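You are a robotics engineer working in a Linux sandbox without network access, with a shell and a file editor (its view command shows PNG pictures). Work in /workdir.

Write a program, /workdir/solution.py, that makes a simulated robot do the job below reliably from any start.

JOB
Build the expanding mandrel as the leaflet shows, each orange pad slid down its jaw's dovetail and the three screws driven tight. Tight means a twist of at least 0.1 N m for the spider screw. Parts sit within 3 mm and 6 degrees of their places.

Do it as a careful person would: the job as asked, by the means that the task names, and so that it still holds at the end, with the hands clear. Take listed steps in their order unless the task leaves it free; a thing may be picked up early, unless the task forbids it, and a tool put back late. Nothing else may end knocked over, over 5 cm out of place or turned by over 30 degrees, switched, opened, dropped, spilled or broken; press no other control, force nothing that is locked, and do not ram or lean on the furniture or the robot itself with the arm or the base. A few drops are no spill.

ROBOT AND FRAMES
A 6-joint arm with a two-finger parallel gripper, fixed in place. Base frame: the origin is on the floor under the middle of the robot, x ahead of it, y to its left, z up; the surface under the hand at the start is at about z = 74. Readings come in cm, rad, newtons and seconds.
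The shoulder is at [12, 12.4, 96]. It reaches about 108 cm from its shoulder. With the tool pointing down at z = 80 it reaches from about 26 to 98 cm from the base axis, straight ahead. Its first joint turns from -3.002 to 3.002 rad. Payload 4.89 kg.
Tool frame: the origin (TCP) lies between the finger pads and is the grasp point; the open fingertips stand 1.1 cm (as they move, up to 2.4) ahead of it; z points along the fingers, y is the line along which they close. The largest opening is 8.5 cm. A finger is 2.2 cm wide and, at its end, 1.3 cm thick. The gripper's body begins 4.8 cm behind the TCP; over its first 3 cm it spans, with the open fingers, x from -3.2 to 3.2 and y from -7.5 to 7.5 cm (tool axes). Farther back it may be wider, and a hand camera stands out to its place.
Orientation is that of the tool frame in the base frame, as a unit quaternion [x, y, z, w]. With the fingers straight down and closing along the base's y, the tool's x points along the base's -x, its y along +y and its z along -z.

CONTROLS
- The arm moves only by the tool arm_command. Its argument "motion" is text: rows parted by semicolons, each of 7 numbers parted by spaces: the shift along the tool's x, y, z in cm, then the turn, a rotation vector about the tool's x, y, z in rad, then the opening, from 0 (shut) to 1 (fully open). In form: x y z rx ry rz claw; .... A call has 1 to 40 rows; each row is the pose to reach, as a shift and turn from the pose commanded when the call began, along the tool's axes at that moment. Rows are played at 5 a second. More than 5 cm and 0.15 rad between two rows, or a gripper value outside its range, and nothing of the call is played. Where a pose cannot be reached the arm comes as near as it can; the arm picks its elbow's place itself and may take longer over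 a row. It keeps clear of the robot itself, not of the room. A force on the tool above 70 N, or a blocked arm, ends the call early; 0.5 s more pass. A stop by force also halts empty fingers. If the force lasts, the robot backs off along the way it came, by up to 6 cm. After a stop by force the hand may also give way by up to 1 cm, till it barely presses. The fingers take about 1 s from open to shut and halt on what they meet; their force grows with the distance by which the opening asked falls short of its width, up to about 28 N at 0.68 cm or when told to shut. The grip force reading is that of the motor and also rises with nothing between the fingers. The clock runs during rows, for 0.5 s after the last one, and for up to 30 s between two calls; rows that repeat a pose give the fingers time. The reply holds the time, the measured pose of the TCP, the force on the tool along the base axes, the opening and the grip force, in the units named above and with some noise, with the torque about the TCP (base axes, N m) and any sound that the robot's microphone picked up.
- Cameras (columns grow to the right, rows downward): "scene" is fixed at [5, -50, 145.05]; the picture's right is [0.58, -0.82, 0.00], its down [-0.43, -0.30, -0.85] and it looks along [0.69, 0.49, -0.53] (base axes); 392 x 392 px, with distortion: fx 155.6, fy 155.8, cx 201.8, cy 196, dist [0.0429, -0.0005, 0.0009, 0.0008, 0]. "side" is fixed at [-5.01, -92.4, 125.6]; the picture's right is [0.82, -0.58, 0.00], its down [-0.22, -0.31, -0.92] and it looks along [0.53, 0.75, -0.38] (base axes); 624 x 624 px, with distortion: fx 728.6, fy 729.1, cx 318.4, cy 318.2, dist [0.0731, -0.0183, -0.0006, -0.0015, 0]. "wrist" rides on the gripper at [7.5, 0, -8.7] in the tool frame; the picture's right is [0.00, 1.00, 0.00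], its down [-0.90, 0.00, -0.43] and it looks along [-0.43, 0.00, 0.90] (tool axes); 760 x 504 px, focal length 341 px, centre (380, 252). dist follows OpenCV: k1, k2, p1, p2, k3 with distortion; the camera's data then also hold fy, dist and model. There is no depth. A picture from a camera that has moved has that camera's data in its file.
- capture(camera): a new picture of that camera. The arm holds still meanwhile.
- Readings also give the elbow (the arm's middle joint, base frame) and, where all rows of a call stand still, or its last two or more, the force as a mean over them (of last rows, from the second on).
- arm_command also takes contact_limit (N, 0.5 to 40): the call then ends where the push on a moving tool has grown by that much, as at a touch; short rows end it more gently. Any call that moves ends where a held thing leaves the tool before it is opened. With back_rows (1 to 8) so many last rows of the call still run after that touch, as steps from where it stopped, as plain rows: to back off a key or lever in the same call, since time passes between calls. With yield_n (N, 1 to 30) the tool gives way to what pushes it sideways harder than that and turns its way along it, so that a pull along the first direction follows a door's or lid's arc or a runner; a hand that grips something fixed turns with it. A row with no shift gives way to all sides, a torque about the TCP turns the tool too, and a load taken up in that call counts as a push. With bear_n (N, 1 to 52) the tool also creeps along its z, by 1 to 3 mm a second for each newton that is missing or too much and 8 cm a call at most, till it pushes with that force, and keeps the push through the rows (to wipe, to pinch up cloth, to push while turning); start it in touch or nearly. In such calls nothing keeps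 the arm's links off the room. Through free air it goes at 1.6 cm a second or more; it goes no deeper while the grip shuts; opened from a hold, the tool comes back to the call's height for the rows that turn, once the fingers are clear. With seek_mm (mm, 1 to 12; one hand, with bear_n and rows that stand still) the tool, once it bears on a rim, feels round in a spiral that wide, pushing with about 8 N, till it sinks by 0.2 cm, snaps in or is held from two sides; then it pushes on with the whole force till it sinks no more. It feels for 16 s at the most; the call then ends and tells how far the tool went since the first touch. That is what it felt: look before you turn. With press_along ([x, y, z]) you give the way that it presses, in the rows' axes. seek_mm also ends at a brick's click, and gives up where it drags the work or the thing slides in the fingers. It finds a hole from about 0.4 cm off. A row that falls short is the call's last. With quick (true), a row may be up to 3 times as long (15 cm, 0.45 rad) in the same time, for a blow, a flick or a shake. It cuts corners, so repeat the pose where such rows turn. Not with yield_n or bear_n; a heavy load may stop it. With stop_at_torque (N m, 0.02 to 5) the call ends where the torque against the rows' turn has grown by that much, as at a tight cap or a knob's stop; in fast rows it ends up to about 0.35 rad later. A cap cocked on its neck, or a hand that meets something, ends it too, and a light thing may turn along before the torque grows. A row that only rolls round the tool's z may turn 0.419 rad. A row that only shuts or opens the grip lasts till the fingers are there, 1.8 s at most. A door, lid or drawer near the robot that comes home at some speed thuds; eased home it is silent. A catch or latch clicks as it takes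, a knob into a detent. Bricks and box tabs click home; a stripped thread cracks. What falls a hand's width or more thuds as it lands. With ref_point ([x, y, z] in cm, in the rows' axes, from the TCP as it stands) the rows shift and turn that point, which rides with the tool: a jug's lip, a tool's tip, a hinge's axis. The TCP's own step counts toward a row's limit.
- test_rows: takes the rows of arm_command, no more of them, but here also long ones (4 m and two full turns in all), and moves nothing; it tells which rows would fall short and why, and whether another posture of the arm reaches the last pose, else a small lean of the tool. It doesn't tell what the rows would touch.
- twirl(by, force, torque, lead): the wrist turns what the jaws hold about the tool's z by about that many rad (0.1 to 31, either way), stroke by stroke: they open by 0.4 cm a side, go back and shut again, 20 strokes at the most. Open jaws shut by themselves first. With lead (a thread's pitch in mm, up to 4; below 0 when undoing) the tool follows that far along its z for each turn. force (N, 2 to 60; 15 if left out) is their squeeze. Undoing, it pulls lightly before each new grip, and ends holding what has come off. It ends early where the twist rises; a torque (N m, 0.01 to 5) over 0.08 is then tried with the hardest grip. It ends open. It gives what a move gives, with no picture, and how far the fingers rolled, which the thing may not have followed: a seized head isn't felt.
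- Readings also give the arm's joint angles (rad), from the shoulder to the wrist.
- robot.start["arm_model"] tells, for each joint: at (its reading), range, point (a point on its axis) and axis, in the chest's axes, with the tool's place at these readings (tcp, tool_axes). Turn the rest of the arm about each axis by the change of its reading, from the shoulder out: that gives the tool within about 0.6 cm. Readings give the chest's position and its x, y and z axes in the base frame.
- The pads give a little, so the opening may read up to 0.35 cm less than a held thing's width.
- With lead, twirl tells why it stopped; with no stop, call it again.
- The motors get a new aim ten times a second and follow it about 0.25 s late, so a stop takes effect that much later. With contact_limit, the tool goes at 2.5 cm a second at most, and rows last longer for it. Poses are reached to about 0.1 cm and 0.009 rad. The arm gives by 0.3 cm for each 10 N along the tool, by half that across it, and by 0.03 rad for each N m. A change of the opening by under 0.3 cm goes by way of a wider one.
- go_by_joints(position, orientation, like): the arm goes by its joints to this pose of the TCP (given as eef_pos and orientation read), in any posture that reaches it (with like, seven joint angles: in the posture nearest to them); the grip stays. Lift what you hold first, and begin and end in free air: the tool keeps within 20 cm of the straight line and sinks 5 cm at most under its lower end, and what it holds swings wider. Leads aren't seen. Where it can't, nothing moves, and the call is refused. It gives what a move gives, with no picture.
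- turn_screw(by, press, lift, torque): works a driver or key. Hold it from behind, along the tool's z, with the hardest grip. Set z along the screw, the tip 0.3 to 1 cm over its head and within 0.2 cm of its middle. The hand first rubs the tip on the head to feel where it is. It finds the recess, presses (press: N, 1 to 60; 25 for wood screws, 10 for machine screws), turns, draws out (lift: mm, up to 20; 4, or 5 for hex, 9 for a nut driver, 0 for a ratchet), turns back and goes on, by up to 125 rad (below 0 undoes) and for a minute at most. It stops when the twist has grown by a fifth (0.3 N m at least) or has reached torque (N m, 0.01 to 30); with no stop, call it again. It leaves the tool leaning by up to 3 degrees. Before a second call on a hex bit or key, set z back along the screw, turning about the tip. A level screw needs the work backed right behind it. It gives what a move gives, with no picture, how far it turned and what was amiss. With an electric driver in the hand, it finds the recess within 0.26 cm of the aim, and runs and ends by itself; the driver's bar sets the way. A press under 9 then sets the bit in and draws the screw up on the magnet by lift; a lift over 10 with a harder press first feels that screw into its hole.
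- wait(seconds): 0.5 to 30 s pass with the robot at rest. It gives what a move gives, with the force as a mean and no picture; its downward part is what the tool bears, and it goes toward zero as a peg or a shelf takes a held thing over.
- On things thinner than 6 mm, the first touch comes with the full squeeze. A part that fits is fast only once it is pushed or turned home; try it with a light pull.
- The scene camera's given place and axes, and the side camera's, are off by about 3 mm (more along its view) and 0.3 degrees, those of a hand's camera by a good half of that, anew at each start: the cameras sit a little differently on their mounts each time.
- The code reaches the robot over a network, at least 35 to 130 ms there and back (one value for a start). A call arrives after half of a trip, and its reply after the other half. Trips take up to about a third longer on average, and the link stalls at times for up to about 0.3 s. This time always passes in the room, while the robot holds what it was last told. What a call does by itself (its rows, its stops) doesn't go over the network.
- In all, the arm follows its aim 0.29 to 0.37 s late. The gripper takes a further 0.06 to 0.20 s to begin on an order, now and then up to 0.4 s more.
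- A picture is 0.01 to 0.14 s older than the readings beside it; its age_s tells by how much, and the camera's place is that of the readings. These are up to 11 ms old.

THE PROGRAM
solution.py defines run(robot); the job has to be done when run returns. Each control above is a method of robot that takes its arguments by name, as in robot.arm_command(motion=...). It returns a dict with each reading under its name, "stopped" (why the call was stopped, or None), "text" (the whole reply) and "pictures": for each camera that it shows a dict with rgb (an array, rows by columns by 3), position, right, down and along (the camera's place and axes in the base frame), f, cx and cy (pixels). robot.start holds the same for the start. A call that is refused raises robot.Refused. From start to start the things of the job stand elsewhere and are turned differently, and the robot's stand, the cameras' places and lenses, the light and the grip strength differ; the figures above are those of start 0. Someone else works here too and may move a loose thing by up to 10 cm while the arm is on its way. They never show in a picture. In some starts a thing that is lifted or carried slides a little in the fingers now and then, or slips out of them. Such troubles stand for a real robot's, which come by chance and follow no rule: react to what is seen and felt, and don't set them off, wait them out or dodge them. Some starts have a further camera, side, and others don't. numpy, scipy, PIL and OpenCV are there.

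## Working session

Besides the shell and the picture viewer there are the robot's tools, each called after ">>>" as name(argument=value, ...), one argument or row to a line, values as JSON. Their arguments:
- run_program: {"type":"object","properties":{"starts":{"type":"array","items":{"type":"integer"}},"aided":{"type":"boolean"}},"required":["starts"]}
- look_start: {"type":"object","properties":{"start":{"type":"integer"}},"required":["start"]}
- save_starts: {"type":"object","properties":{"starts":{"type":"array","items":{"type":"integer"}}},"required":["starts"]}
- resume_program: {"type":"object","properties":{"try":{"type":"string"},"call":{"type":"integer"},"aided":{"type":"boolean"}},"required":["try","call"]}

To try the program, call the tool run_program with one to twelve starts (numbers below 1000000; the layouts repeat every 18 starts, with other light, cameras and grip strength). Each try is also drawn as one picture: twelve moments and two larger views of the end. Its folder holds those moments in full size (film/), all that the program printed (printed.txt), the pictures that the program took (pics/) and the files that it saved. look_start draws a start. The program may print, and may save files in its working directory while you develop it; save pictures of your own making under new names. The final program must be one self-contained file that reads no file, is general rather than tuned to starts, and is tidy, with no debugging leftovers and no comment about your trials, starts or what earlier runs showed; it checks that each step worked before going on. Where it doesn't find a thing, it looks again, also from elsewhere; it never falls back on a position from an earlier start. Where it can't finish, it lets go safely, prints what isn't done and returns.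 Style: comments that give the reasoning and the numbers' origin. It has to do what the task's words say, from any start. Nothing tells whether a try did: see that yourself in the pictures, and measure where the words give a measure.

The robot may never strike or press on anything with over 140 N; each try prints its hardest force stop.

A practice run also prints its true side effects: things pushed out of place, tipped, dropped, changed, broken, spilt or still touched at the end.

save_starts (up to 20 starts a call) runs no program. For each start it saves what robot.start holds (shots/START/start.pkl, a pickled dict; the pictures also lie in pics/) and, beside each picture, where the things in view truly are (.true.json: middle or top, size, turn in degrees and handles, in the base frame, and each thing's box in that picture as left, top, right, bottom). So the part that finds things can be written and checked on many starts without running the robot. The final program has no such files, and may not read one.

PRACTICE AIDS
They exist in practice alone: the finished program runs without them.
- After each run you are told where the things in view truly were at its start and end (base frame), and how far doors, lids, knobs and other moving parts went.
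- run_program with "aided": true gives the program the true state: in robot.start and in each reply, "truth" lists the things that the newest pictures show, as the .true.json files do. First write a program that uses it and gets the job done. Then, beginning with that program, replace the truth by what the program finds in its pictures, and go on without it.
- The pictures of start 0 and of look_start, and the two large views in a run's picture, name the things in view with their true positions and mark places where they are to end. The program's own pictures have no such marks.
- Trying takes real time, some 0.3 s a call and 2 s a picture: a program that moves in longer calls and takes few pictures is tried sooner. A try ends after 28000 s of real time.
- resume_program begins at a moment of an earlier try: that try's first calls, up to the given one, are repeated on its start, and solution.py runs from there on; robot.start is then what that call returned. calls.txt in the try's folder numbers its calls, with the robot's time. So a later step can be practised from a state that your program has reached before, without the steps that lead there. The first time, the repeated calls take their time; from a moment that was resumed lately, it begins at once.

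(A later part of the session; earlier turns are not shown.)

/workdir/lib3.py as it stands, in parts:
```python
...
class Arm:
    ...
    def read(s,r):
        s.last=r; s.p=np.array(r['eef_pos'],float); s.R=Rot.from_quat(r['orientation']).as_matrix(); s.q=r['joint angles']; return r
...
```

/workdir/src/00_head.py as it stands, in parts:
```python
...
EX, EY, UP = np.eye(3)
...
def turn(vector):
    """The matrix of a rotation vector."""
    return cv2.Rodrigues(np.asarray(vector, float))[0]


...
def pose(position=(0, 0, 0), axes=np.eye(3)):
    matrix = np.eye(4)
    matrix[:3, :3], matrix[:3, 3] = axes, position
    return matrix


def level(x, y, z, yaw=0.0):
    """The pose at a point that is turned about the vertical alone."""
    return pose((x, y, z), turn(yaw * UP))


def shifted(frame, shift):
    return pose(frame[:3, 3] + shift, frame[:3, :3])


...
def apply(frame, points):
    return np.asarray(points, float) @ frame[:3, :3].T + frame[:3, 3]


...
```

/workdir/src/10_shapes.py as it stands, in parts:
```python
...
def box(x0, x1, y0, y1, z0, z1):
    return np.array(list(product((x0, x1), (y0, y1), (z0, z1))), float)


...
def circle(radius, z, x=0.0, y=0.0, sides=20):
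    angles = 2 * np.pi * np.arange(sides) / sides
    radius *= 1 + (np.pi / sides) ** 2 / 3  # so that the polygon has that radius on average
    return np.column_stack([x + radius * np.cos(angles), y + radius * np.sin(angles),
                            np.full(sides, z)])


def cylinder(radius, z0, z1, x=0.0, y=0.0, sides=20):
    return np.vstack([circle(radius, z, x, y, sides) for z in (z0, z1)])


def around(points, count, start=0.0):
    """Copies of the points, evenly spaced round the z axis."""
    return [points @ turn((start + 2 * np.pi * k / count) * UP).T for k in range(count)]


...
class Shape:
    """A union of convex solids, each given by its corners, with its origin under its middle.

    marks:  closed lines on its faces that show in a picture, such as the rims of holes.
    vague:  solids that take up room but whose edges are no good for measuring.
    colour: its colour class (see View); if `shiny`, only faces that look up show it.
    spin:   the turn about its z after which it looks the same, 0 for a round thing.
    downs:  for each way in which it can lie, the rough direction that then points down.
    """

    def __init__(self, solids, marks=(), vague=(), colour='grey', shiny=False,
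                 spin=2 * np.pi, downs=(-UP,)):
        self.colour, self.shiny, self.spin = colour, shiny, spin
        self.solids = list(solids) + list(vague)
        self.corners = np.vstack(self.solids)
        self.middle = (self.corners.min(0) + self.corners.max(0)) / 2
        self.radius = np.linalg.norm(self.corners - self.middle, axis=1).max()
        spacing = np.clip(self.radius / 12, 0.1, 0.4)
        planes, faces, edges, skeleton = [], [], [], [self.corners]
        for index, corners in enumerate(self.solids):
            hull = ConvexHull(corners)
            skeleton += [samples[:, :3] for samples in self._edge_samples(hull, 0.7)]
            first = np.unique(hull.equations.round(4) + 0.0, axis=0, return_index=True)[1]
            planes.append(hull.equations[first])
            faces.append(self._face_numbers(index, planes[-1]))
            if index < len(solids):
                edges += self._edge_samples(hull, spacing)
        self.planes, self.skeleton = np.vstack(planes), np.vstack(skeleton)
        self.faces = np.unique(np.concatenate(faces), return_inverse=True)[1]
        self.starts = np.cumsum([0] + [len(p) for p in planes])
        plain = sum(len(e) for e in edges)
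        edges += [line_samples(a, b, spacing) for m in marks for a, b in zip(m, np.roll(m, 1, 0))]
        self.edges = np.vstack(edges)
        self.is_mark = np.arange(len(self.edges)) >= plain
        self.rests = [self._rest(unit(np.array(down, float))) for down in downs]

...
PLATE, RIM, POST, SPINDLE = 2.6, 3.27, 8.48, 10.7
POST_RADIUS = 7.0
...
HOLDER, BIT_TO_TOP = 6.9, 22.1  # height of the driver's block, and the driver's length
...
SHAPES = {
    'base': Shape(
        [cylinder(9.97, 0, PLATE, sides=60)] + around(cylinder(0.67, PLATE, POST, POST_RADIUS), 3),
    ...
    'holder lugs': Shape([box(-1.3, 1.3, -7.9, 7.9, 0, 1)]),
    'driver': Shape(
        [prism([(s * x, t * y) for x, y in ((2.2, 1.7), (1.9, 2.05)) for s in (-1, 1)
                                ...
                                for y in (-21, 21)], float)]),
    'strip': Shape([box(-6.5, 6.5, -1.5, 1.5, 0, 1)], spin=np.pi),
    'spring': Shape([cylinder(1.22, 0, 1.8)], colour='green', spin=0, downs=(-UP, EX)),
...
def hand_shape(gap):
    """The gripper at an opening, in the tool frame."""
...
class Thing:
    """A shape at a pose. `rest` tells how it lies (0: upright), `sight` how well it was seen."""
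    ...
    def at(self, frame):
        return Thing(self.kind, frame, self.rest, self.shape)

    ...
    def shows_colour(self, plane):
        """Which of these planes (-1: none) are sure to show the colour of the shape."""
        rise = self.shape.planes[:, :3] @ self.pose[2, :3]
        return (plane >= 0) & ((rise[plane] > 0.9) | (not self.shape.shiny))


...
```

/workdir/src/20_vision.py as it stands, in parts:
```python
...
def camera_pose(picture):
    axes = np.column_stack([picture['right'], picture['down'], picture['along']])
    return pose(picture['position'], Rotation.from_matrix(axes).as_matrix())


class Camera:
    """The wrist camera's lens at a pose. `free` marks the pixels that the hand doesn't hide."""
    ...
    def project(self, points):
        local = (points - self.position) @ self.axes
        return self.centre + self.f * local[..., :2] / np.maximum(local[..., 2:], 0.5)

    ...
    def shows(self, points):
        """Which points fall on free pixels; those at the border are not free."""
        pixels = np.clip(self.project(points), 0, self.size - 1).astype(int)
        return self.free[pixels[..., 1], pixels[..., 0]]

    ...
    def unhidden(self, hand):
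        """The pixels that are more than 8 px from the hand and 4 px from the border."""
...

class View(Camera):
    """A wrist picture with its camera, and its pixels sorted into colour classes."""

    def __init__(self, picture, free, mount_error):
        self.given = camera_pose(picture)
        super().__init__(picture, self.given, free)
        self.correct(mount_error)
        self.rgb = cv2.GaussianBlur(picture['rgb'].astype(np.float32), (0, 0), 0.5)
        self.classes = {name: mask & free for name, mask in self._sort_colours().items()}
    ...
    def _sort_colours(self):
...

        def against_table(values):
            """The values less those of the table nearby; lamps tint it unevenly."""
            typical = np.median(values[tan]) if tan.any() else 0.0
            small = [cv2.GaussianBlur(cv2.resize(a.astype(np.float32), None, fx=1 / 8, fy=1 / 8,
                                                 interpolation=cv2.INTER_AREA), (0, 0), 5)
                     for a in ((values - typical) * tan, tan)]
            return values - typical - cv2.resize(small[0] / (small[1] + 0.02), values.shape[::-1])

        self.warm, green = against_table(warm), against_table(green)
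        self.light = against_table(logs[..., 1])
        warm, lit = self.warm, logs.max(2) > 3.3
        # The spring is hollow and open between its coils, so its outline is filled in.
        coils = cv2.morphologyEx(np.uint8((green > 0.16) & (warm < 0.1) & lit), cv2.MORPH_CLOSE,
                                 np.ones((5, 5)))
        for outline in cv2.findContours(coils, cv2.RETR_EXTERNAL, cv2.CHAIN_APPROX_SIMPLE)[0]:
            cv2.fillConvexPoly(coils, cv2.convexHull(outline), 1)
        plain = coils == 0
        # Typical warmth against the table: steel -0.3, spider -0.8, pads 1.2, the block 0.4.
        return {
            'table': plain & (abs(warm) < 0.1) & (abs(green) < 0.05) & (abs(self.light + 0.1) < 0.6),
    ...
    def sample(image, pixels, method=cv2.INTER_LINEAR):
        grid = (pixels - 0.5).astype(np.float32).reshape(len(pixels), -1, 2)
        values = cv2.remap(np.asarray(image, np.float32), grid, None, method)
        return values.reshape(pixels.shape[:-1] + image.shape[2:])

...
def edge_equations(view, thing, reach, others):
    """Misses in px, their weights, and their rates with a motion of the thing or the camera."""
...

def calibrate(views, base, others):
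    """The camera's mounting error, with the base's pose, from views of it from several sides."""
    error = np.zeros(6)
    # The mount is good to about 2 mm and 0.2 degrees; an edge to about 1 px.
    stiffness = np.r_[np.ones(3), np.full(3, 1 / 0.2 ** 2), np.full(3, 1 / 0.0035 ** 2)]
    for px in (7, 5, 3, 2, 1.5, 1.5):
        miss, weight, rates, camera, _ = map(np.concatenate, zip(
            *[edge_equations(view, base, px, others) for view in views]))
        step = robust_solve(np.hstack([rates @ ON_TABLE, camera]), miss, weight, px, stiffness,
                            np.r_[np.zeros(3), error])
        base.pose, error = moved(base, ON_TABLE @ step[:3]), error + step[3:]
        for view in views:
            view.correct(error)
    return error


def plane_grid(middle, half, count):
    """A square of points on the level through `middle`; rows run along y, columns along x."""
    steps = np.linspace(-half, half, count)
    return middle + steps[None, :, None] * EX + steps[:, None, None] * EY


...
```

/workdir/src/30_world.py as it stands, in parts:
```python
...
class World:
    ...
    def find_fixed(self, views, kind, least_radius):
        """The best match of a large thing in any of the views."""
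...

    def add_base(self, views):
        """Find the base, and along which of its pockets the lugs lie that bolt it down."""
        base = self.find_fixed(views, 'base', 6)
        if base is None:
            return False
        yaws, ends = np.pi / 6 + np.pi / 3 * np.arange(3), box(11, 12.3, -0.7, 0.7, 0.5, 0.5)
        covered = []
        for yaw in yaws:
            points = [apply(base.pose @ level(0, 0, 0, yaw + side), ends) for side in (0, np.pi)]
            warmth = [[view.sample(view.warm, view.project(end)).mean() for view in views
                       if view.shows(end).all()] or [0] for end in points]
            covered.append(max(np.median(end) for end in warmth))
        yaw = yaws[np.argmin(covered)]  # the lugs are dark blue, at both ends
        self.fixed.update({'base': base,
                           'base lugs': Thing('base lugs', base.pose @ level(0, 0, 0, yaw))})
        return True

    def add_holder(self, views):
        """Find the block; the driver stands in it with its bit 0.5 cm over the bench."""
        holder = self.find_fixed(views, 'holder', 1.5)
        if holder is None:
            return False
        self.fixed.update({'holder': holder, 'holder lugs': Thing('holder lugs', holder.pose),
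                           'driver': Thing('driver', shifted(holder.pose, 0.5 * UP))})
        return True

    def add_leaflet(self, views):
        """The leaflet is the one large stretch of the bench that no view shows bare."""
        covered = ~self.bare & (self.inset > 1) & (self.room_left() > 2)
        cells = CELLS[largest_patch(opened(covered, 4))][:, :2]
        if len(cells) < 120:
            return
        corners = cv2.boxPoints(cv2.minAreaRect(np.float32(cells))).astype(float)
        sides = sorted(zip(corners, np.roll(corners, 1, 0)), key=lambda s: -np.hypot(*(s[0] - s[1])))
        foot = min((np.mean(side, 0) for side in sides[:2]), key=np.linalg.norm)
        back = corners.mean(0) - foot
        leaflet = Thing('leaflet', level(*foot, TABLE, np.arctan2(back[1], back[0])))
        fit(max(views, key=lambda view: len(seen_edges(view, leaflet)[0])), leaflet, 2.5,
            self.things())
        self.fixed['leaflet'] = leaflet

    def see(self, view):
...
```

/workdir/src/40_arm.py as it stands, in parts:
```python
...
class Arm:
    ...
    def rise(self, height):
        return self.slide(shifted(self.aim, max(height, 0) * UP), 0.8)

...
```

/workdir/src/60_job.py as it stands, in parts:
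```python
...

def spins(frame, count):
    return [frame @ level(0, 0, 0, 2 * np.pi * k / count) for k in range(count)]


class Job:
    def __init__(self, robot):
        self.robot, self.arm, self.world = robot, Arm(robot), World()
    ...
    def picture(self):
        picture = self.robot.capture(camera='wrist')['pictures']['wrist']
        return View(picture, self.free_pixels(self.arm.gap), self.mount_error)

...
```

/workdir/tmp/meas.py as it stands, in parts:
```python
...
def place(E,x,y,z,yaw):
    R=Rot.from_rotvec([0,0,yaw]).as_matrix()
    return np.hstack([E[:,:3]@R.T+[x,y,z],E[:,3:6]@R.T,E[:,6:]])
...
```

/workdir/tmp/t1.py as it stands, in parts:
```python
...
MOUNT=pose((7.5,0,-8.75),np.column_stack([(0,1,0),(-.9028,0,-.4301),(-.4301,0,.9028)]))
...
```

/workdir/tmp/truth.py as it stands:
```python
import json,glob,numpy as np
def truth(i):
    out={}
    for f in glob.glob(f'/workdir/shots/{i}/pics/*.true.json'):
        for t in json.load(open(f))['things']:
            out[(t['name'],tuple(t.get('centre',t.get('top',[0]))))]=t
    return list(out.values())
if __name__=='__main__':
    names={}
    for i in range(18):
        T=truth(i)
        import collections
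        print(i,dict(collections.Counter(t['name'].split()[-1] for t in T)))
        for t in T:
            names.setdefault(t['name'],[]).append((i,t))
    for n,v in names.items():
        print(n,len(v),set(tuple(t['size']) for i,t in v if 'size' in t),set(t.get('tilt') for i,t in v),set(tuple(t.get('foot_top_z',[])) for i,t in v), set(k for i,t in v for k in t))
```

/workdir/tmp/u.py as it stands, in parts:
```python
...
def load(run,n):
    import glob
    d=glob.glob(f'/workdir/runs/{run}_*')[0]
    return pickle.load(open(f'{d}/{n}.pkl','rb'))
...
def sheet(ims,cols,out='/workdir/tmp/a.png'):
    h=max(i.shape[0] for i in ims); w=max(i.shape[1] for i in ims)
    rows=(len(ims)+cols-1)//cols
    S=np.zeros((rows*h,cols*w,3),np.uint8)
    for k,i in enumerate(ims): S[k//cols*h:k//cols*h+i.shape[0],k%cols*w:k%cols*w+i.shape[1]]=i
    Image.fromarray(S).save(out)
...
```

View /workdir/start0/pics/000_side.png

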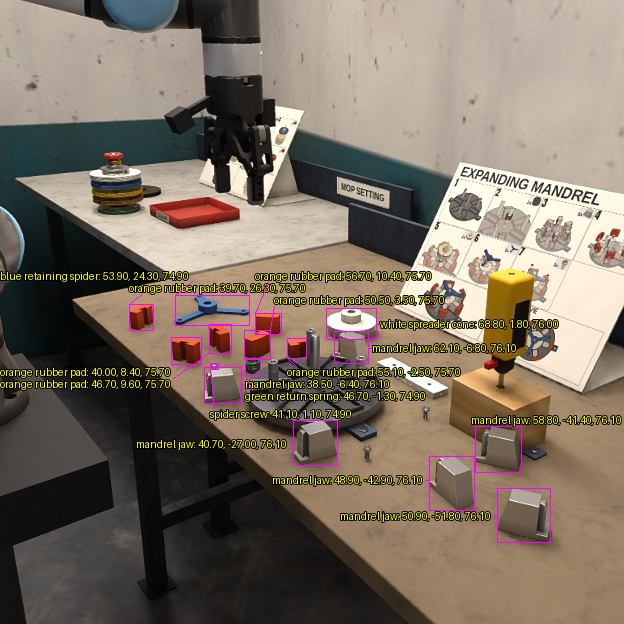

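```bash
cd /workdir; ls runs/020_start0 | head -20; ls runs/020_start0/pics | head; head -c 9000 runs/020_start0/log.txt; cat tmp/u.py; cat tmp/t4.py
```

```text
calls.txt
film
film.png
log.txt
p001.pkl
p002.pkl
p003.pkl
p004.pkl
p005.pkl
p006.pkl
p007.pkl
p008.pkl
p009.pkl
p010.pkl
p011.pkl
p012.pkl
p013.pkl
p014.pkl
p015.pkl
p016.pkl
000_scene.json
000_scene.png
000_side.json
000_side.png
000_wrist.json
000_wrist.png
003_wrist.json
003_wrist.png
006_wrist.json
006_wrist.png
    4  pic 1 [ 60.8   -5.22 117.9 ] [ 3.04 -0.1 ]
    6  pic 2 [ 60.76  -5.19 117.97] [3.04 0.35]
    8  pic 3 [ 57.52  19.1  117.99] [-2.78  0.35]
   11  pic 4 [ 57.58  19.08 118.03] [-2.79 -0.1 ]
   13  pic 5 [ 44.21  39.53 117.92] [-2.34 -0.1 ]
   15  pic 6 [ 44.17  39.6  118.  ] [-2.34  0.35]
   20  pic 7 [ 53.07 -28.49 117.93] [2.6  0.35]
   23  pic 8 [ 53.02 -28.46 117.96] [ 2.6 -0.1]
   25  pic 9 [ 35.93 -46.16 118.05] [ 2.15 -0.1 ]
   27  pic 10 [ 36.   -46.15 118.02] [2.15 0.35]
   27  fit add_leaflet <leaflet [102.84  27.9   74.  ] y-0.0 r0 s0> moved [-0.16  0.9   0.  ] 0.0deg sup 0.44
   46  pic 11 [ 46.85 -12.03 105.92] [2.15 0.  ]
   50  pic 12 [ 49.61 -14.5   98.44] [0.58 0.  ]
   60  pic 13 [ 50.67 -17.99 105.89] [-0.99  0.  ]
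   64  pic 14 [ 47.8  -15.53  98.4 ] [-2.56  0.  ]
   64  see 8.1s +<cone [68.79  1.79 74.  ] y-0.1 r0 s7> +<jaw [38.37 -6.43 74.  ] y157.3 r0 s9> +<strip [ 64.99 -18.62  74.  ] y90.0 r0 s7> +<jaw [62.11 -6.85 74.  ] y103.7 r0 s8> +<pad [56.68 10.44 74.  ] y-132.0 r0 s6> +<pad [50.47  3.48 74.  ] y-74.8 r0 s8> +<pad [55.12 -2.54 74.  ] y75.5 r0 s8> +<spring [46.53 -1.43 74.  ] y2.1 r0 s8>
   64  see 8.2s +<jaw [ 58.7  -41.63  74.  ] y121.0 r0 s8> +<jaw [ 48.85 -43.19  74.  ] y83.2 r0 s7> +<jaw [ 40.56 -27.18  74.  ] y171.4 r0 s9> +<screw [41.12  0.99 74.  ] y-0.8 r0 s7> +<screw [ 58.59 -28.29  74.  ] y5.9 r0 s8> +<screw [ 45.68 -31.64  74.  ] y2.9 r0 s6> +<pad [46.67  9.63 74.  ] y-1.2 r0 s8> +<pad [39.91  8.42 74.  ] y30.7 r0 s8>
   64  see 12.6s +<screw [49.95 -3.98 74.  ] y1.2 r0 s6>
   64  see 3.8s +<strip [ 88.76 -36.87  74.  ] y164.0 r0 s5> +<jaw [ 79.9  -31.66  75.18] y89.7 r2 s3> +<pad [39.62 26.61 74.  ] y117.9 r0 s6>
   64  > search_bench . .
   96   pic 15 [ 80.95 -12.23  97.14] [-2.56  0.  ]
   96   see 3.3s +<screw [69.38  3.86 74.  ] y11.9 r0 s4> +<screw [88.59 -1.4  74.27] y-61.4 r1 s5> -<cone [68.79  1.79 74.  ] y-0.1 r0 s7> -<strip [ 88.76 -36.87  74.  ] y164.0 r0 s5> -<jaw [ 79.9  -31.66  75.18] y89.7 r2 s3>
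  107   pic 16 [ 45.2  -54.96  97.21] [-2.56  0.  ]
  107   see 1.5s +<jaw [ 50.85 -51.91  74.  ] y-58.1 r0 s10>
  118   pic 17 [51.86 26.11 97.32] [ 2.67 -0.  ]
  118   see 4.8s
  130   pic 18 [ 76.77 -49.21  97.31] [-3.09  0.  ]
  130   see 6.3s +<jaw [ 95.34 -34.74  75.18] y77.2 r2 s4>
  142   pic 19 [86.59 21.77 97.37] [-2.57 -0.01]
  142   see 8.5s
  156   pic 20 [38.65 43.57 97.19] [-2.57 -0.  ]
  156   see 3.4s +<spider [52.6  25.33 74.  ] y76.1 r0 s7>
  167   pic 21 [ 97.76 -15.47  94.9 ] [-3.09  0.35]
  167   see 4.9s +<screw [105.03  -3.61  74.27] y-94.8 r1 s5> -<jaw [ 95.34 -34.74  75.18] y77.2 r2 s4>
  178   pic 22 [67.87 57.02 95.  ] [-2.56  0.35]
  178   see 7.9s +<strip [54.67 75.17 74.  ] y89.9 r0 s4> +<pad [73.5  84.42 75.  ] y93.1 r2 s5>
  196   pic 23 [ 35.06 -73.47  97.28] [-2.56  0.  ]
  196   see 0.1s
  207   pic 24 [47.32 67.98 97.09] [-2.56  0.  ]
  207   see 7.6s
  219   pic 25 [90.26 43.68 94.91] [-2.56  0.35]
  219   see 2.1s +<screw [125.37  57.78  74.27] y127.1 r1 s3>
  228   pic 26 [ 85.09 -55.3   94.86] [2.67 0.35]
  228   see 1.1s
  233   pic 27 [ 50.99 -75.53  94.81] [2.15 0.35]
  233   see 7.6s
  253   pic 28 [51.26 85.21 95.05] [-2.56  0.35]
  253   see 8.2s
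  264   pic 29 [40.56 70.39 97.42] [-2.57  0.  ]
  264   see 7.1s
  280   pic 30 [ 50.02 -32.14  87.37] [-2.57  0.  ]
  280   see 2.8s
  286   pic 31 [63.99  0.32 87.26] [-2.04 -0.  ]
  286   see 15.1s
  305   pic 32 [ 76.16 -26.61  87.29] [-2.04  0.  ]
  305   see 3.5s -<strip [ 64.99 -18.62  74.  ] y90.0 r0 s7> -<screw [ 58.76 -28.15  74.  ] y6.1 r0 s10>
  313   pic 33 [45.3  17.85 87.39] [-2.04  0.  ]
  313   see 0.9s
  324   pic 34 [ 42.55 -51.97  87.31] [-2.04  0.  ]
  324   see 0.2s +<screw [ 52.68 -47.61  74.27] y-104.1 r1 s6>
  327   pic 35 [ 72.21 -47.87  87.28] [-2.04  0.  ]
  327   see 3.5s +<strip [ 82.29 -37.93  74.  ] y-9.1 r0 s6> -<screw [ 52.68 -47.61  74.27] y-104.1 r1 s6>
  335   pic 36 [84.23 11.87 87.28] [-2.57 -0.  ]
  335   see 5.1s +<strip [82.38 26.42 74.  ] y85.5 r0 s9> -<screw [88.59 -1.4  74.27] y-61.4 r1 s5>
  345   pic 37 [39.15 -1.24 87.42] [-2.57 -0.  ]
  345   see 3.2s
  354   pic 38 [62.63 35.02 87.32] [-2.57 -0.  ]
  354   see 7.8s +<jaw [87.65 20.05 75.18] y-53.3 r2 s4> +<jaw [78.21 18.24 75.18] y85.2 r2 s5>
  370   pic 39 [ 65.85 -69.59  86.66] [-3.09  0.35]
  370   see 4.4s -<strip [ 82.29 -37.93  74.  ] y-9.1 r0 s6>
  378   pic 40 [ 98.04 -34.29  86.76] [-3.09  0.35]
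  378   see 11.2s
  392   pic 41 [102.18  -1.9   86.73] [-3.09  0.35]
  392   see 11.4s
  410   pic 42 [40.93 38.59 87.38] [-3.09  0.  ]
  410   see 4.4s
  430   pic 43 [ 40.42 -69.79  87.25] [-3.09  0.  ]
  430   see 2.9s +<screw [ 54.03 -78.11  74.27] y34.3 r1 s5>
  436   pic 44 [ 37.25 -35.54  87.38] [ 2.15 -0.  ]
  436   see 1.7s
  447   pic 45 [84.72 33.34 87.32] [ 2.67 -0.  ]
  447   see 5.3s -<strip [82.38 26.42 74.  ] y85.5 r0 s9> -<jaw [78.21 18.24 75.18] y85.2 r2 s5>
  457   pic 46 [ 88.55 -15.35  87.36] [ 2.67 -0.  ]
  457   see 5.8s
  470   pic 47 [51.17 61.31 87.39] [ 2.67 -0.  ]
  470   see 6.2s -<strip [54.67 75.17 74.  ] y89.9 r0 s4>
  480   pic 48 [76.45 63.81 86.8 ] [-3.09  0.35]
  480   see 0.1s -<pad [73.5  84.42 75.  ] y93.1 r2 s5>
  493   pic 49 [ 52.25 -85.59  86.74] [2.67 0.35]
  493   see 4.5s
  501   pic 50 [ 83.33 -59.55  84.69] [2.67 0.7 ]
  501   see 7.9s
  516   pic 51 [ 61.66 -12.44  87.51] [ 2.67 -0.  ]
  516   see 3.9s +<cone [68.77  1.86 74.  ] y-2.0 r0 s11> +<strip [ 64.87 -18.61  74.  ] y90.0 r0 s12> +<screw [ 58.52 -28.39  74.  ] y-5.9 r0 s9> -<screw [69.38  3.86 74.  ] y11.9 r0 s4>
  516  < search_bench = None
  516  > try_part spring
  522    pic 52 [47.21 -1.63 86.68] [2.67 0.  ]
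  522    see 1.0s +<screw [48.5  -3.99 74.  ] y-5.0 r0 s12> -<screw [49.95 -3.98 74.  ] y1.2 r0 s6>
  522   < examine <spring [46.63 -1.4  74.  ] y-5.7 r0 s14> = True
  522   plan <spring [46.63 -1.4  74.  ] y-5.7 r0 s14> Plan(spring cost0.0 open3.7 pitch0.0) 0.4s
  529     pic 53 [46.66 -1.39 81.64] [1.57 0.  ]
  529     fit is_in_place <spring [46.59 -1.44 74.  ] y-1.1 r0 s0> moved [-0.04 -0.04  0.  ] 4.6deg sup 0.76
  529    < is_in_place <spring [46.63 -1.4  74.  ] y-5.7 r0 s14> = True
  543   < take Plan(spring cost0.0 open3.7 pitch0.0) = True
  571   < insert [ 48.8  -15.45  77.4 ] = True
  582    pic 54 [ 48.09 -15.93  89.26] [ 0.54 -0.  ]
  582    fit confirm <spring [ 48.67 -15.4   76.6 ] y-33.2 r0 s0> moved [-0.13  0.05  0.  ] 1.9deg sup 0.84
  582   < confirm <spring [ 48.67 -15.4   76.6 ] y-33.2 r0 s0> = True
  582  < try_part = True
  582  > try_part jaw
  584    pic 55 [61.25 -6.8  88.62] [ 0.54 -0.  ]
  584    see 1.5s
  584   < examine <jaw [62.07 -6.83 74.  ] y103.5 r0 s15> = True
  584   plan <jaw [62.07 -6.83 74.  ] y103.5 r0 s15> Plan(jaw cost0.0 open3.7 pitch0.0) 0.0s
  596     pic 56 [62.13 -7.   82.36] [-1.33  0.  ]
  596     fit is_in_place <jaw [62.11 -6.86 74.  ] y103.9 r0 s0> moved [ 0.04 -0.03  0.  ] 0.4deg sup 0.79
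  596    < is_in_place <jaw [62.07 -6.83 74.  ] y103.5 r0 s15> = True
  610   < take Plan(jaw cost0.0 open3.7 pitch0.0) = True
  634    stop [46.11 -9.77 82.6 ] goal [46.16 -9.78 81.49] [-0.2, -0.5, 0.2] gap 2.37 stopped in row 5: the  
  638    stop [46.07 -9.66 82.59] goal [46.11 -9.67 81.49] [-0.3, 0.4, -1.3] gap 2.37 stopped in row 6: the  
  642    stop [46.2  -9.83 82.6 ] goal [46.21 -9.89 81.49] [-0.1, -0.2, -0.6] gap 2.37 stopped in row 6: the  
  646    stop [46.07 -9.85 82.57] goal [46.07 -9.82 81.49] [0.2, -0.1, -1.0] gap 2.37 stopped in row 6: the  
  651    stop [46.27 -9.75 82.59] goal [46.25 -9.74 81.49] [-0.5, 0.2, 0.1] gap 2.37 stopped in row 6: the  
  655    stop [45.99 -9.55 82.6 ] goal [46.06 -9.56 81.49] [-0.1, 1.0, -0.1] gap 2.37 stopped in row 5: the  
  660    stop [ 46.2  -10.    82.57] goal [ 46.26 -10.    81.49] [-1.1, 0.1, -0.5] gap 2.37 stopped in row 6: the  
  664    stop [45.93 -9.89 82.6 ] goal [45.98 -9.87 81.49] [-0.2, 0.3, 0.1] gap 2.37 stopped in row 6: the  
  669    stop [46.3  -9.66 82.59] goal [46.34 -9.7  81.49] [0.4, -0.7, 0.0] gap 2.37 stopped in row 6: the  
  669   < insert [46.08 -9.62 76.6 ] = False
  669   > set_down
  684    stop [ 76.1  -21.09  79.3 ] goal [ 76.09 -21.15  78.69] [0.4, 0.0, 0.5] gap 2.37 stopped in row 19: the 
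  689   < set_down = <jaw [ 76. -21.  74.] y120.0 r0 s0>
  689  < try_part = False
  689  > try_part jaw
  696    pic 57 [37.34 -5.44 88.55] [-1.05 -0.  ]
  696    see 2.6s +<screw [50.21 -2.91 74.27] y-61.5 r1 s8> +<screw [47.69 -4.76 74.27] y122.3 r1 s6>
  696   < examine <jaw [38.43 -6.43 74.  ] y157.5 r0 s16> = True
  696   plan <jaw [38.43 -6.43 74.  ] y157.5 r0 s16> Plan(jaw cost0.0 open3.7 pitch0.0) 0.0s
  715     pic 58 [38.5  -6.48 82.38] [-0.39  0.  ]
  715     fit is_in_place <jaw [38.44 -6.42 74.  ] y158.2 r0 s0> moved [0.01 0.02 0.  ] 0.7deg sup 0.76
  715    < is_in_place <jaw [38.43 -6.43 74.  ] y157.5 r0 s16> = True
  728   < take Plan(jaw cost0.0 open3.7 pitch0.0) = True
  735    stop [ 42.52 -14.21  86.67] goal [ 42.51 -14.9   86.08] [0import pickle,numpy as np,cv2
from PIL import Image
def load(run,n):
    import glob
    d=glob.glob(f'/workdir/runs/{run}_*')[0]
    return pickle.load(open(f'{d}/{n}.pkl','rb'))
def pic(run,n): return load(run,n)['pictures']['wrist']
def proj(p,X):
    d=np.asarray(X,float)-p['position']; z=d@p['along']
    return np.stack([p['cx']+p['f']*(d@p['right'])/z,p['cy']+p['f']*(d@p['down'])/z],-1)
def crop(p,X,half,size):
    u,v=proj(p,X); s=size/(2*half)
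    M=np.array([[s,0,-(u-half)*s],[0,s,-(v-half)*s]])
    return cv2.warpAffine(p['rgb'],M,(size,size),flags=cv2.INTER_CUBIC)
def sheet(ims,cols,out='/workdir/tmp/a.png'):
    h=max(i.shape[0] for i in ims); w=max(i.shape[1] for i in ims)
    rows=(len(ims)+cols-1)//cols
    S=np.zeros((rows*h,cols*w,3),np.uint8)
    for k,i in enumerate(ims): S[k//cols*h:k//cols*h+i.shape[0],k%cols*w:k%cols*w+i.shape[1]]=i
    Image.fromarray(S).save(out)
def rect(p,c,half,size,z,yaw=0):
    s=2*half/size
    g=(np.arange(size)+.5)*s-half
    ax=np.array([np.cos(yaw),np.sin(yaw),0]); ay=np.array([-np.sin(yaw),np.cos(yaw),0])
    X=np.array([c[0],c[1],z])+g[None,:,None]*ax-g[:,None,None]*ay
    uv=(proj(p,X)-0.5).astype(np.float32)
    return cv2.remap(p['rgb'],uv[...,0],uv[...,1],cv2.INTER_CUBIC)
def grid(im,half,step=1):
    im=im.copy(); n=im.shape[0]
    for v in np.arange(-np.floor(half/step)*step,half,step):
        k=int(round((v+half)/(2*half)*n-0.5))
        if 0<=k<n:
            im[k,::4]=(0,255,0); im[::4,k]=(0,255,0)
    return im
def L(d,n): return pickle.load(open(f'/workdir/runs/{d}/{n}.pkl','rb'))
exec(open('t1.py').read())
from truth import truth
ims=[]
for N in map(int,sys.argv[1:]):
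    t0=time.time(); V=[mkview(L(f'005_start{N}',n)['pictures']['wrist']) for n in ('high','s0','s1','s2','s3','s4','s5')]
    w=World()
    for v in V: w.map_bench(v)
    ok=w.add_base(V[:3]),w.add_holder(V[:3]); w.add_leaflet(V)
    err=calibrate(V,w.fixed['base'],[t for t in w.things() if 'base' not in t.kind]); t1=time.time()
    for v in V[1:]: w.see(v)
    b=w.fixed['base']; rel=lambda k:(apply(inverse(b.pose),w.fixed[k].pose[:3,3])[:2].round(1),round(yawof(w.fixed[k])-yawof(b)))if k in w.fixed else None
    print(N,ok,b.pose[:2,3],round(yawof(b),1),rel('holder'),rel('leaflet'),err*[1,1,1,1e3,1e3,1e3],'%.0fs %.0fs'%(t1-t0,time.time()-t1),[t.kind for t in w.loose].count('strip'),*compare(w,truth(N)),flush=True)
    ims.append(draw(V[0],w.things(),mask=True)); pickle.dump(([(k,t.pose) for k,t in w.fixed.items()],[(t.kind,t.pose,t.rest) for t in w.loose],w.bare,w.inset),open(f'world{N}.pkl','wb'))
sheet(ims[:4],2)
```

```bash
cd /workdir; for d in runs/012_* runs/005_start1*; do echo $d $(ls -l --time-style=+%T $d $d/pics | awk '{print $6}' | grep : | sort | sed -n '1p;$p') $(tail -1 $d/calls.txt | cut -c1-60); done; ls -ld --time-style=+%T runs/011* runs/013*; grep -n -B6 -A25 'left the tool' runs/020_start0/log.txt | cut -c1-190 | head -60
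```

```text
runs/012_start0 00:00:00 09:56:51 187 435.1 s arm_command
runs/012_start18 00:00:00 09:56:26 173 403.4 s arm_command
runs/012_start36 00:00:00 09:56:48 192 425.2 s arm_command
runs/012_start54 00:00:00 09:57:04 192 442.5 s arm_command
runs/005_start1 00:00:00 09:02:57 15 17.6 s capture
runs/005_start10 00:00:00 09:02:57 15 15.8 s capture
runs/005_start12 00:00:00 09:02:32 15 16.9 s capture
runs/005_start13 00:00:00 09:02:58 15 17.1 s capture
runs/005_start14 00:00:00 09:03:23 15 16.8 s capture
runs/005_start15 00:00:00 09:02:32 15 16.2 s capture
runs/005_start17 00:00:00 09:03:19 15 16.1 s capture
drwxr-xr-x 4 agent agent 4096 09:45:36 runs/011_start0
drwxr-xr-x 4 agent agent 4096 10:00:41 runs/013_start54
164-  795   < examine <jaw [ 48.91 -43.01  74.  ] y82.7 r0 s16> = True
165-  795   plan <jaw [ 48.91 -43.01  74.  ] y82.7 r0 s16> Plan(jaw cost0.0 open3.7 pitch0.0) 0.1s
166-  809     pic 60 [ 48.92 -42.75  81.7 ] [-1.7   0.06]
167-  809     fit is_in_place <jaw [ 48.89 -43.05  74.  ] y82.4 r0 s0> moved [-0.01 -0.04  0.  ] 0.3deg sup 0.75
168-  809    < is_in_place <jaw [ 48.91 -43.01  74.  ] y82.7 r0 s16> = True
169-  821   < take Plan(jaw cost0.0 open3.7 pitch0.0) = True
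170:  828    stop [ 49.84 -20.26  92.06] goal [46.12 -9.71 92.  ] [-0.3, 1.3, 0.6] gap 0.0 stopped in row 9: the held thing left the tool; the commanded pose is now the measured one ['heard:
171-  828  > recover
172-  830  < recover = None
173-  830  > try_part jaw
174-  834    pic 61 [ 39.6  -26.2   88.48] [-1.34 -0.  ]
175-  834    see 3.1s +<jaw [ 50.66 -34.35  74.  ] y89.9 r0 s10> +<screw [ 47.78 -27.7   74.  ] y9.0 r0 s8>
176-  834   < examine <jaw [ 40.66 -27.07  74.  ] y172.1 r0 s16> = True
177-  834   plan <jaw [ 40.66 -27.07  74.  ] y172.1 r0 s16> Plan(jaw cost0.0 open3.7 pitch0.0) 0.1s
178-  849     pic 62 [ 40.75 -27.28  82.23] [-0.14  0.  ]
179-  849     fit is_in_place <jaw [ 40.62 -27.03  74.  ] y170.5 r0 s0> moved [-0.03  0.04  0.  ] 1.6deg sup 0.74
180-  849    < is_in_place <jaw [ 40.66 -27.07  74.  ] y172.1 r0 s16> = True
181-  862   < take Plan(jaw cost0.0 open3.7 pitch0.0) = True
182-  873    stop [ 42.62 -14.85  86.58] goal [ 42.59 -14.9   85.87] [0.0, -0.8, -1.0] gap 2.4 stopped in row 6: the  
183-  874    stop [ 42.67 -14.89  86.58] goal [ 42.62 -14.91  82.67] [0.0, -0.1, 1.1] gap 2.4 stopped in row 3: the  
184-  878    stop [ 42.44 -14.88  86.59] goal [ 42.47 -14.89  83.04] [0.1, -1.1, 0.4] gap 2.4 stopped in row 5: the  
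185-  882    stop [ 42.6  -14.92  86.59] goal [ 42.71 -14.92  83.05] [0.2, 0.8, 0.7] gap 2.4 stopped in row 5: the  
186-  886    stop [ 42.51 -15.    86.61] goal [ 42.58 -15.    83.05] [0.9, 0.3, -0.2] gap 2.4 stopped in row 5: the  
187-  891    stop [ 42.5  -14.83  86.6 ] goal [ 42.6  -14.8   83.05] [-0.6, -0.8, -0.9] gap 2.4 stopped in row 5: the  
188-  895    stop [ 42.29 -14.87  86.61] goal [ 42.35 -14.88  83.05] [0.7, -0.7, 0.2] gap 2.4 stopped in row 5: the  
189-  899    stop [ 42.77 -14.88  86.58] goal [ 42.83 -14.93  83.05] [-1.0, 0.9, 0.2] gap 2.4 stopped in row 5: the  
190-  904    stop [ 42.54 -15.09  86.58] goal [ 42.58 -15.1   83.05] [0.6, 0.4, 0.1] gap 2.4 stopped in row 6: the  
191-  908    stop [ 42.55 -14.72  86.6 ] goal [ 42.61 -14.71  83.05] [0.1, -0.4, -1.1] gap 2.4 stopped in row 6: the  
192-  908   < insert [ 42.39 -14.89  76.6 ] = False
193-  908   > set_down
194-  923    stop [ 42.07 -41.99  78.63] goal [ 42.17 -42.1   78.77] [0.2, 1.0, -0.2] gap 2.4 stopped in row 22: the 
195-  928   < set_down = <jaw [ 42. -42.  74.] y150.0 r0 s0>
--
252- 1150   < examine <jaw [ 77.07 -33.35  74.  ] y179.9 r0 s15> = True
253- 1150   plan <jaw [ 77.07 -33.35  74.  ] y179.9 r0 s15> Plan(jaw cost0.0 open3.7 pitch0.0) 0.0s
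254- 1163     pic 69 [ 77.24 -33.27  82.46] [0. 0.]
255- 1163     fit is_in_place <jaw [ 77.15 -33.32  74.  ] y179.5 r0 s0> moved [0.09 0.03 0.  ] 0.4deg sup 0.81
256- 1163    < is_in_place <jaw [ 77.07 -33.35  74.  ] y179.9 r0 s15> = True
257- 1176   < take Plan(jaw cost0.0 open3.7 pitch0.0) = True
258: 1179    stop [ 77.18 -33.4   85.17] goal [ 77.22 -33.35  85.35] [0.1, 0.0, 0.2] gap 0.0 stopped in row 9: the held thing left the tool; the commanded pose is now the measured one 
259- 1179  > recover
260- 1180  < recover = None
261- 1180  > try_part jaw
262- 1185    pic 70 [ 74.62 -20.24  88.6 ] [-0. -0.]
263- 1185    see 1.7s +<jaw [ 76.18 -34.31  74.  ] y170.1 r0 s13>
264- 1185   < examine <jaw [ 75.95 -20.97  74.  ] y120.0 r0 s15> = True
265- 1185   plan <jaw [ 75.95 -20.97  74.  ] y120.0 r0 s15> Plan(jaw cost0.0 open3.7 pitch0.0) 0.0s
266- 1199     pic 71 [ 75.96 -21.16  82.4 ] [-1.05  0.  ]
267- 1199     fit is_in_place <jaw [ 75.93 -20.99  74.  ] y119.3 r0 s0> moved [-0.02 -0.02  0.  ] 0.7deg sup 0.77
268- 1199    < is_in_place <jaw [ 75.95 -20.97  74.  ] y120.0 r0 s15> = True
269- 1212   < take Plan(jaw cost0.0 open3.7 pitch0.0) = True
270- 1232    stop [46.18 -9.8  82.72] goal [46.17 -9.8  81.56] [-0.3, 0.5, -0.9] gap 2.4 stopped in row 5: the  
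271- 1236    stop [46.16 -9.7  82.7 ] goal [46.12 -9.7  81.56] [0.8, -0.6, 0.0] gap 2.4 stopped in row 6: the  
272- 1241    stop [46.27 -9.87 82.71] goal [46.22 -9.91 81.56] [-1.4, -0.5, -0.4] gap 2.4 stopped in row 6: the  
273- 1245    stop [46.15 -9.85 82.71] goal [46.08 -9.85 81.56] [-0.6, -0.1, -0.5] gap 2.4 stopped in row 6: the  
274- 1249    stop [46.3  -9.73 82.72] goal [46.26 -9.76 81.56] [1.0, -0.1, -0.5] gap 2.4 stopped in row 5: the  
275- 1254    stop [46.09 -9.6  82.71] goal [46.07 -9.59 81.56] [1.4, -0.4, 0.0] gap 2.4 stopped in row 6: the  
276- 1258    stop [ 46.3  -10.05  82.7 ] goal [ 46.27 -10.02  81.56] [-0.4, -0.2, 0.4] gap 2.4 stopped in row 6: the  
277- 1263    stop [46.04 -9.88 82.68] goal [45.99 -9.89 81.56] [-0.4, 0.0, -1.7] gap 2.4 stopped in row 6: the  
278- 1267    stop [46.4  -9.71 82.71] goal [46.35 -9.72 81.56] [0.2, 0.2, -0.7] gap 2.4 stopped in row 6: the  
```

```bash
cd /workdir
python3 - <<'E'
import re
def sub(f,a,b,n=1):
    s=open(f).read(); assert s.count(a)>=1,(f,a); open(f,'w').write(s.replace(a,b) if n==0 else s.replace(a,b,n))
f='src/10_shapes.py'
sub(f,"""        self.starts = np.cumsum([0] + [len(p) for p in planes])
""","""        self.starts = np.cumsum([0] + [len(p) for p in planes])
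        self.first_vague = self.starts[len(solids)]
""")
sub(f,"vague:  solids that take up room but whose edges are no good for measuring.","vague:  solids that take up room but whose edges and colour are no good for measuring.")
sub(f,"return (plane >= 0) & ((rise[plane] > 0.9) | (not self.shape.shiny))","return (plane >= 0) & (plane < self.shape.first_vague) & (\n            (rise[plane] > 0.9) | (not self.shape.shiny))")
s=open(f).read()
a=s.index("    'base': Shape("); b=s.index("    'driver': Shape(")
s=s[:a]+"""    'plate': Shape([cylinder(9.97, 0, PLATE, sides=60)], shiny=True, spin=0),
    'base': Shape(
        [cylinder(9.97, 0, PLATE, sides=60)] + around(cylinder(0.67, PLATE, POST, POST_RADIUS), 3),
        marks=around(circle(0.38, POST, POST_RADIUS), 3) + [circle(0.46, SPINDLE)],
        vague=[cylinder(0.68, PLATE, SPINDLE, sides=10), box(-1.4, 1.4, -13.7, 13.7, 0, 1)]  # lugs
        + around(box(3.4, 9.75, -1.55, 1.55, PLATE, RIM), 6, np.pi / 6), shiny=True),  # pockets
    'holder': Shape([box(-3.5, 3.5, -5.25, 5.25, 0, HOLDER)], marks=[circle(0.45, HOLDER)],
                    vague=[box(-1.3, 1.3, -7.9, 7.9, 0, 1)], colour='wood', spin=np.pi),
"""+s[b:]
s=s.replace("""    'strip': Shape(""","""    'wall': Shape([box(18, 24, -70, 70, 0, 90)]),  # in the leaflet's frame: the bench's back
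    'strip': Shape(""")
open(f,'w').write(s)

f='src/20_vision.py'
s=open(f).read()
a=s.index("class View(Camera):"); b=s.index("        def against_table(values):")
s=s[:a]+'''def log_colours(rgb):
    """Lightness, warmth (red against blue) and greenness. As logs, they only shift with the light."""
    red, green, blue = np.log(cv2.GaussianBlur(np.float32(rgb), (0, 0), 0.8) + 4).transpose(2, 0, 1)
    return green, red - blue, green - (red + blue) / 2


def bench_tint(picture, point):
    """The commonest warmth within 30 cm of a point on the bench, which is that of the bench."""
    camera = Camera(picture, camera_pose(picture))
    pixels = camera.project(plane_grid(point, 30, 60)).reshape(-1, 2)
    pixels = pixels[((pixels > 0) & (pixels < camera.size)).all(1)].astype(int)
    light, warm, green = (image[pixels[:, 1], pixels[:, 0]] for image in log_colours(picture['rgb']))
    warm = warm[(light > 4) & (abs(green) < 0.1)]  # neither the dark floor nor a coloured part
    return warm[(abs(warm - warm[:, None]) < 0.04).sum(1).argmax()]


class View(Camera):
    """A wrist picture with its camera, and its pixels sorted into colour classes."""

    def __init__(self, picture, free, mount_error, tint):
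        self.given = camera_pose(picture)
        super().__init__(picture, self.given, free)
        self.correct(mount_error)
        self.rgb = cv2.GaussianBlur(picture['rgb'].astype(np.float32), (0, 0), 0.5)
        classes = self._sort_colours(*log_colours(picture['rgb']), tint)
        self.classes = {name: mask & free for name, mask in classes.items()}

    def correct(self, mount_error):
        """Allow for the shift and turn by which the camera sits off its given place."""
        frame = self.given @ pose(mount_error[:3], turn(mount_error[3:]))
        self.position, self.axes = frame[:3, 3], frame[:3, :3]

    def _sort_colours(self, light, warm, green, tint):
        """Colours are taken against the table's own, so the camera's cast drops out."""
        tan = (abs(warm - tint) < 0.09) & (abs(green) < 0.1) & (light > 3.7) & self.free

'''+s[b:]
s=s.replace("""            typical = np.median(values[tan]) if tan.any() else 0.0
""","""            typical = np.median(values[tan]) if tan.mean() > 0.01 else usual
""").replace("def against_table(values):","def against_table(values, usual):")
s=s.replace("""        self.warm, green = against_table(warm), against_table(green)
        self.light = against_table(logs[..., 1])
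        warm, lit = self.warm, logs.max(2) > 3.3
""","""        lit = self.rgb.max(2) > 23  # darker pixels are too grainy to have a colour
        warm, green = against_table(warm, tint), against_table(green, 0.0)
        self.warm, self.light = warm, against_table(light, np.median(light))
""")
s=s.replace('''def calibrate(views, base, others):
    """The camera's mounting error, with the base's pose, from views of it from several sides."""
    error = np.zeros(6)
''','''def calibrate(views, base, others, error):
    """The camera's mounting error, with the base's pose, from views of it from several sides."""
''')
open(f,'w').write(s)

f='src/30_world.py'
s=open(f).read()
a=s.index("    def add_base(self, views):"); b=s.index("    def add_leaflet(self, views):")
s=s[:a]+'''    def add_base(self, views):
        """Find the base's round plate; how it is turned is left for closer views."""
        plate = self.find_fixed(views, 'plate', 6)
        if plate is not None:
            self.fixed['base'] = Thing('base', plate.pose)
        return plate is not None

    def turn_base(self, views):
        """Turn the base till its posts match, and then by thirds till its dark blue lugs do."""
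        base = self.fixed['base']

        def edges_met(frame):
            equations = [edge_equations(view, base.at(frame), 3.0, ()) for view in views]
            return sum((weight * (abs(miss) < 2)).sum() for miss, weight, *_ in equations)

        def lug_warmth(frame):
            lugs = [apply(end, box(-0.7, 0.7, 11, 12.3, 0.5, 0.5)) for end in spins(frame, 2)]
            return max(np.median([view.sample(view.warm, view.project(lug)).mean()
                                  for view in views if view.shows(lug).all()] or [0]) for lug in lugs)

        base.pose = min(spins(max(spins(base.pose, 150)[:50], key=edges_met), 3), key=lug_warmth)

    def add_holder(self, views):
        """Find the block; the driver stands in it with its bit 0.5 cm over the bench."""
        holder = self.find_fixed(views, 'holder', 1.5)
        if holder is not None:
            self.fixed.update(holder=holder, driver=Thing('driver', shifted(holder.pose, 0.5 * UP)))
        return holder is not None

'''+s[b:]
s=s.replace("""        self.fixed['leaflet'] = leaflet
""","""        self.fixed.update(leaflet=leaflet, wall=Thing('wall', leaflet.pose))
""")
open(f,'w').write(s)

f='src/60_job.py'
sub(f,'''def spins(frame, count):
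    return [frame @ level(0, 0, 0, 2 * np.pi * k / count) for k in range(count)]


''','')
sub('src/00_head.py','def shifted(frame, shift):','''def spins(frame, count):
    """Copies of a pose, evenly turned round its own z axis."""
    return [frame @ level(0, 0, 0, 2 * np.pi * k / count) for k in range(count)]


def shifted(frame, shift):''')
E
ls shots | head -30 | tr '\n' ' '; cd tmp; cat > t10.py <<'E'
exec(open('t1.py').read())
for d in sorted(glob.glob('/workdir/shots/*'),key=lambda d:int(d.split('/')[-1])):
    s=pickle.load(open(d+'/start.pkl','rb')); p=s['pictures']['wrist']; X=np.array([*s['eef_pos'][:2],74.])
    t=bench_tint(p,X); v=View(p,Camera(p,MOUNT).unhidden(Thing('hand',pose(),shape=hand_shape(8.5))),np.zeros(6),t)
    print(d.split('/')[-1],'%.2f'%t,'table %.2f grey %.2f'%(v.classes['table'].mean(),v.classes['grey'].mean()),np.round(s['eef_pos']),end=' | ')
E
python3 t10.py
```

```text
0 1 10 11 12 13 14 15 16 17 2 3 4 5 6 7 8 9 0 0.42 table 0.42 grey 0.21 [ 44.  -4. 104.] | 1 -0.07 table 0.49 grey 0.01 [ 46. -29. 109.] | 2 0.06 table 0.54 grey 0.01 [ 53.  -8. 106.] | 3 0.32 table 0.18 grey 0.47 [ 54.   1. 110.] | 4 0.20 table 0.46 grey 0.18 [ 44.  39. 104.] | 5 0.31 table 0.29 grey 0.36 [ 32.  39. 106.] | 6 0.09 table 0.45 grey 0.01 [ 50.   2. 113.] | 7 0.36 table 0.30 grey 0.35 [ 53.  19. 108.] | 8 0.36 table 0.38 grey 0.27 [ 41.  43. 112.] | 9 0.31 table 0.26 grey 0.39 [ 54.  16. 107.] | 10 0.27 table 0.47 grey 0.18 [ 48.  -5. 105.] | 11 0.33 table 0.24 grey 0.43 [ 27.  48. 111.] | 12 0.15 table 0.41 grey 0.21 [ 38.  49. 111.] | 13 -0.00 table 0.30 grey 0.01 [  4.  47. 113.] | 14 -0.12 table 0.42 grey 0.03 [ 56.  25. 113.] | 15 0.35 table 0.33 grey 0.34 [ 37.  51. 106.] | 16 0.28 table 0.43 grey 0.21 [ 42.  37. 105.] | 17 0.25 table 0.36 grey 0.30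 [ 40.  40. 107.] | 
```

```bash
cd /workdir/tmp; cat > t10.py <<'E'
exec(open('t1.py').read())
ims=[]
for N in (1,2,6,13,14,3,9,11,5):
    s=pickle.load(open(f'/workdir/shots/{N}/start.pkl','rb')); p=s['pictures']['wrist']; ims.append(cv2.resize(p['rgb'],(380,252),interpolation=cv2.INTER_AREA))
sheet(ims,3)
E
python3 t10.py
```

```text
(no output)
```

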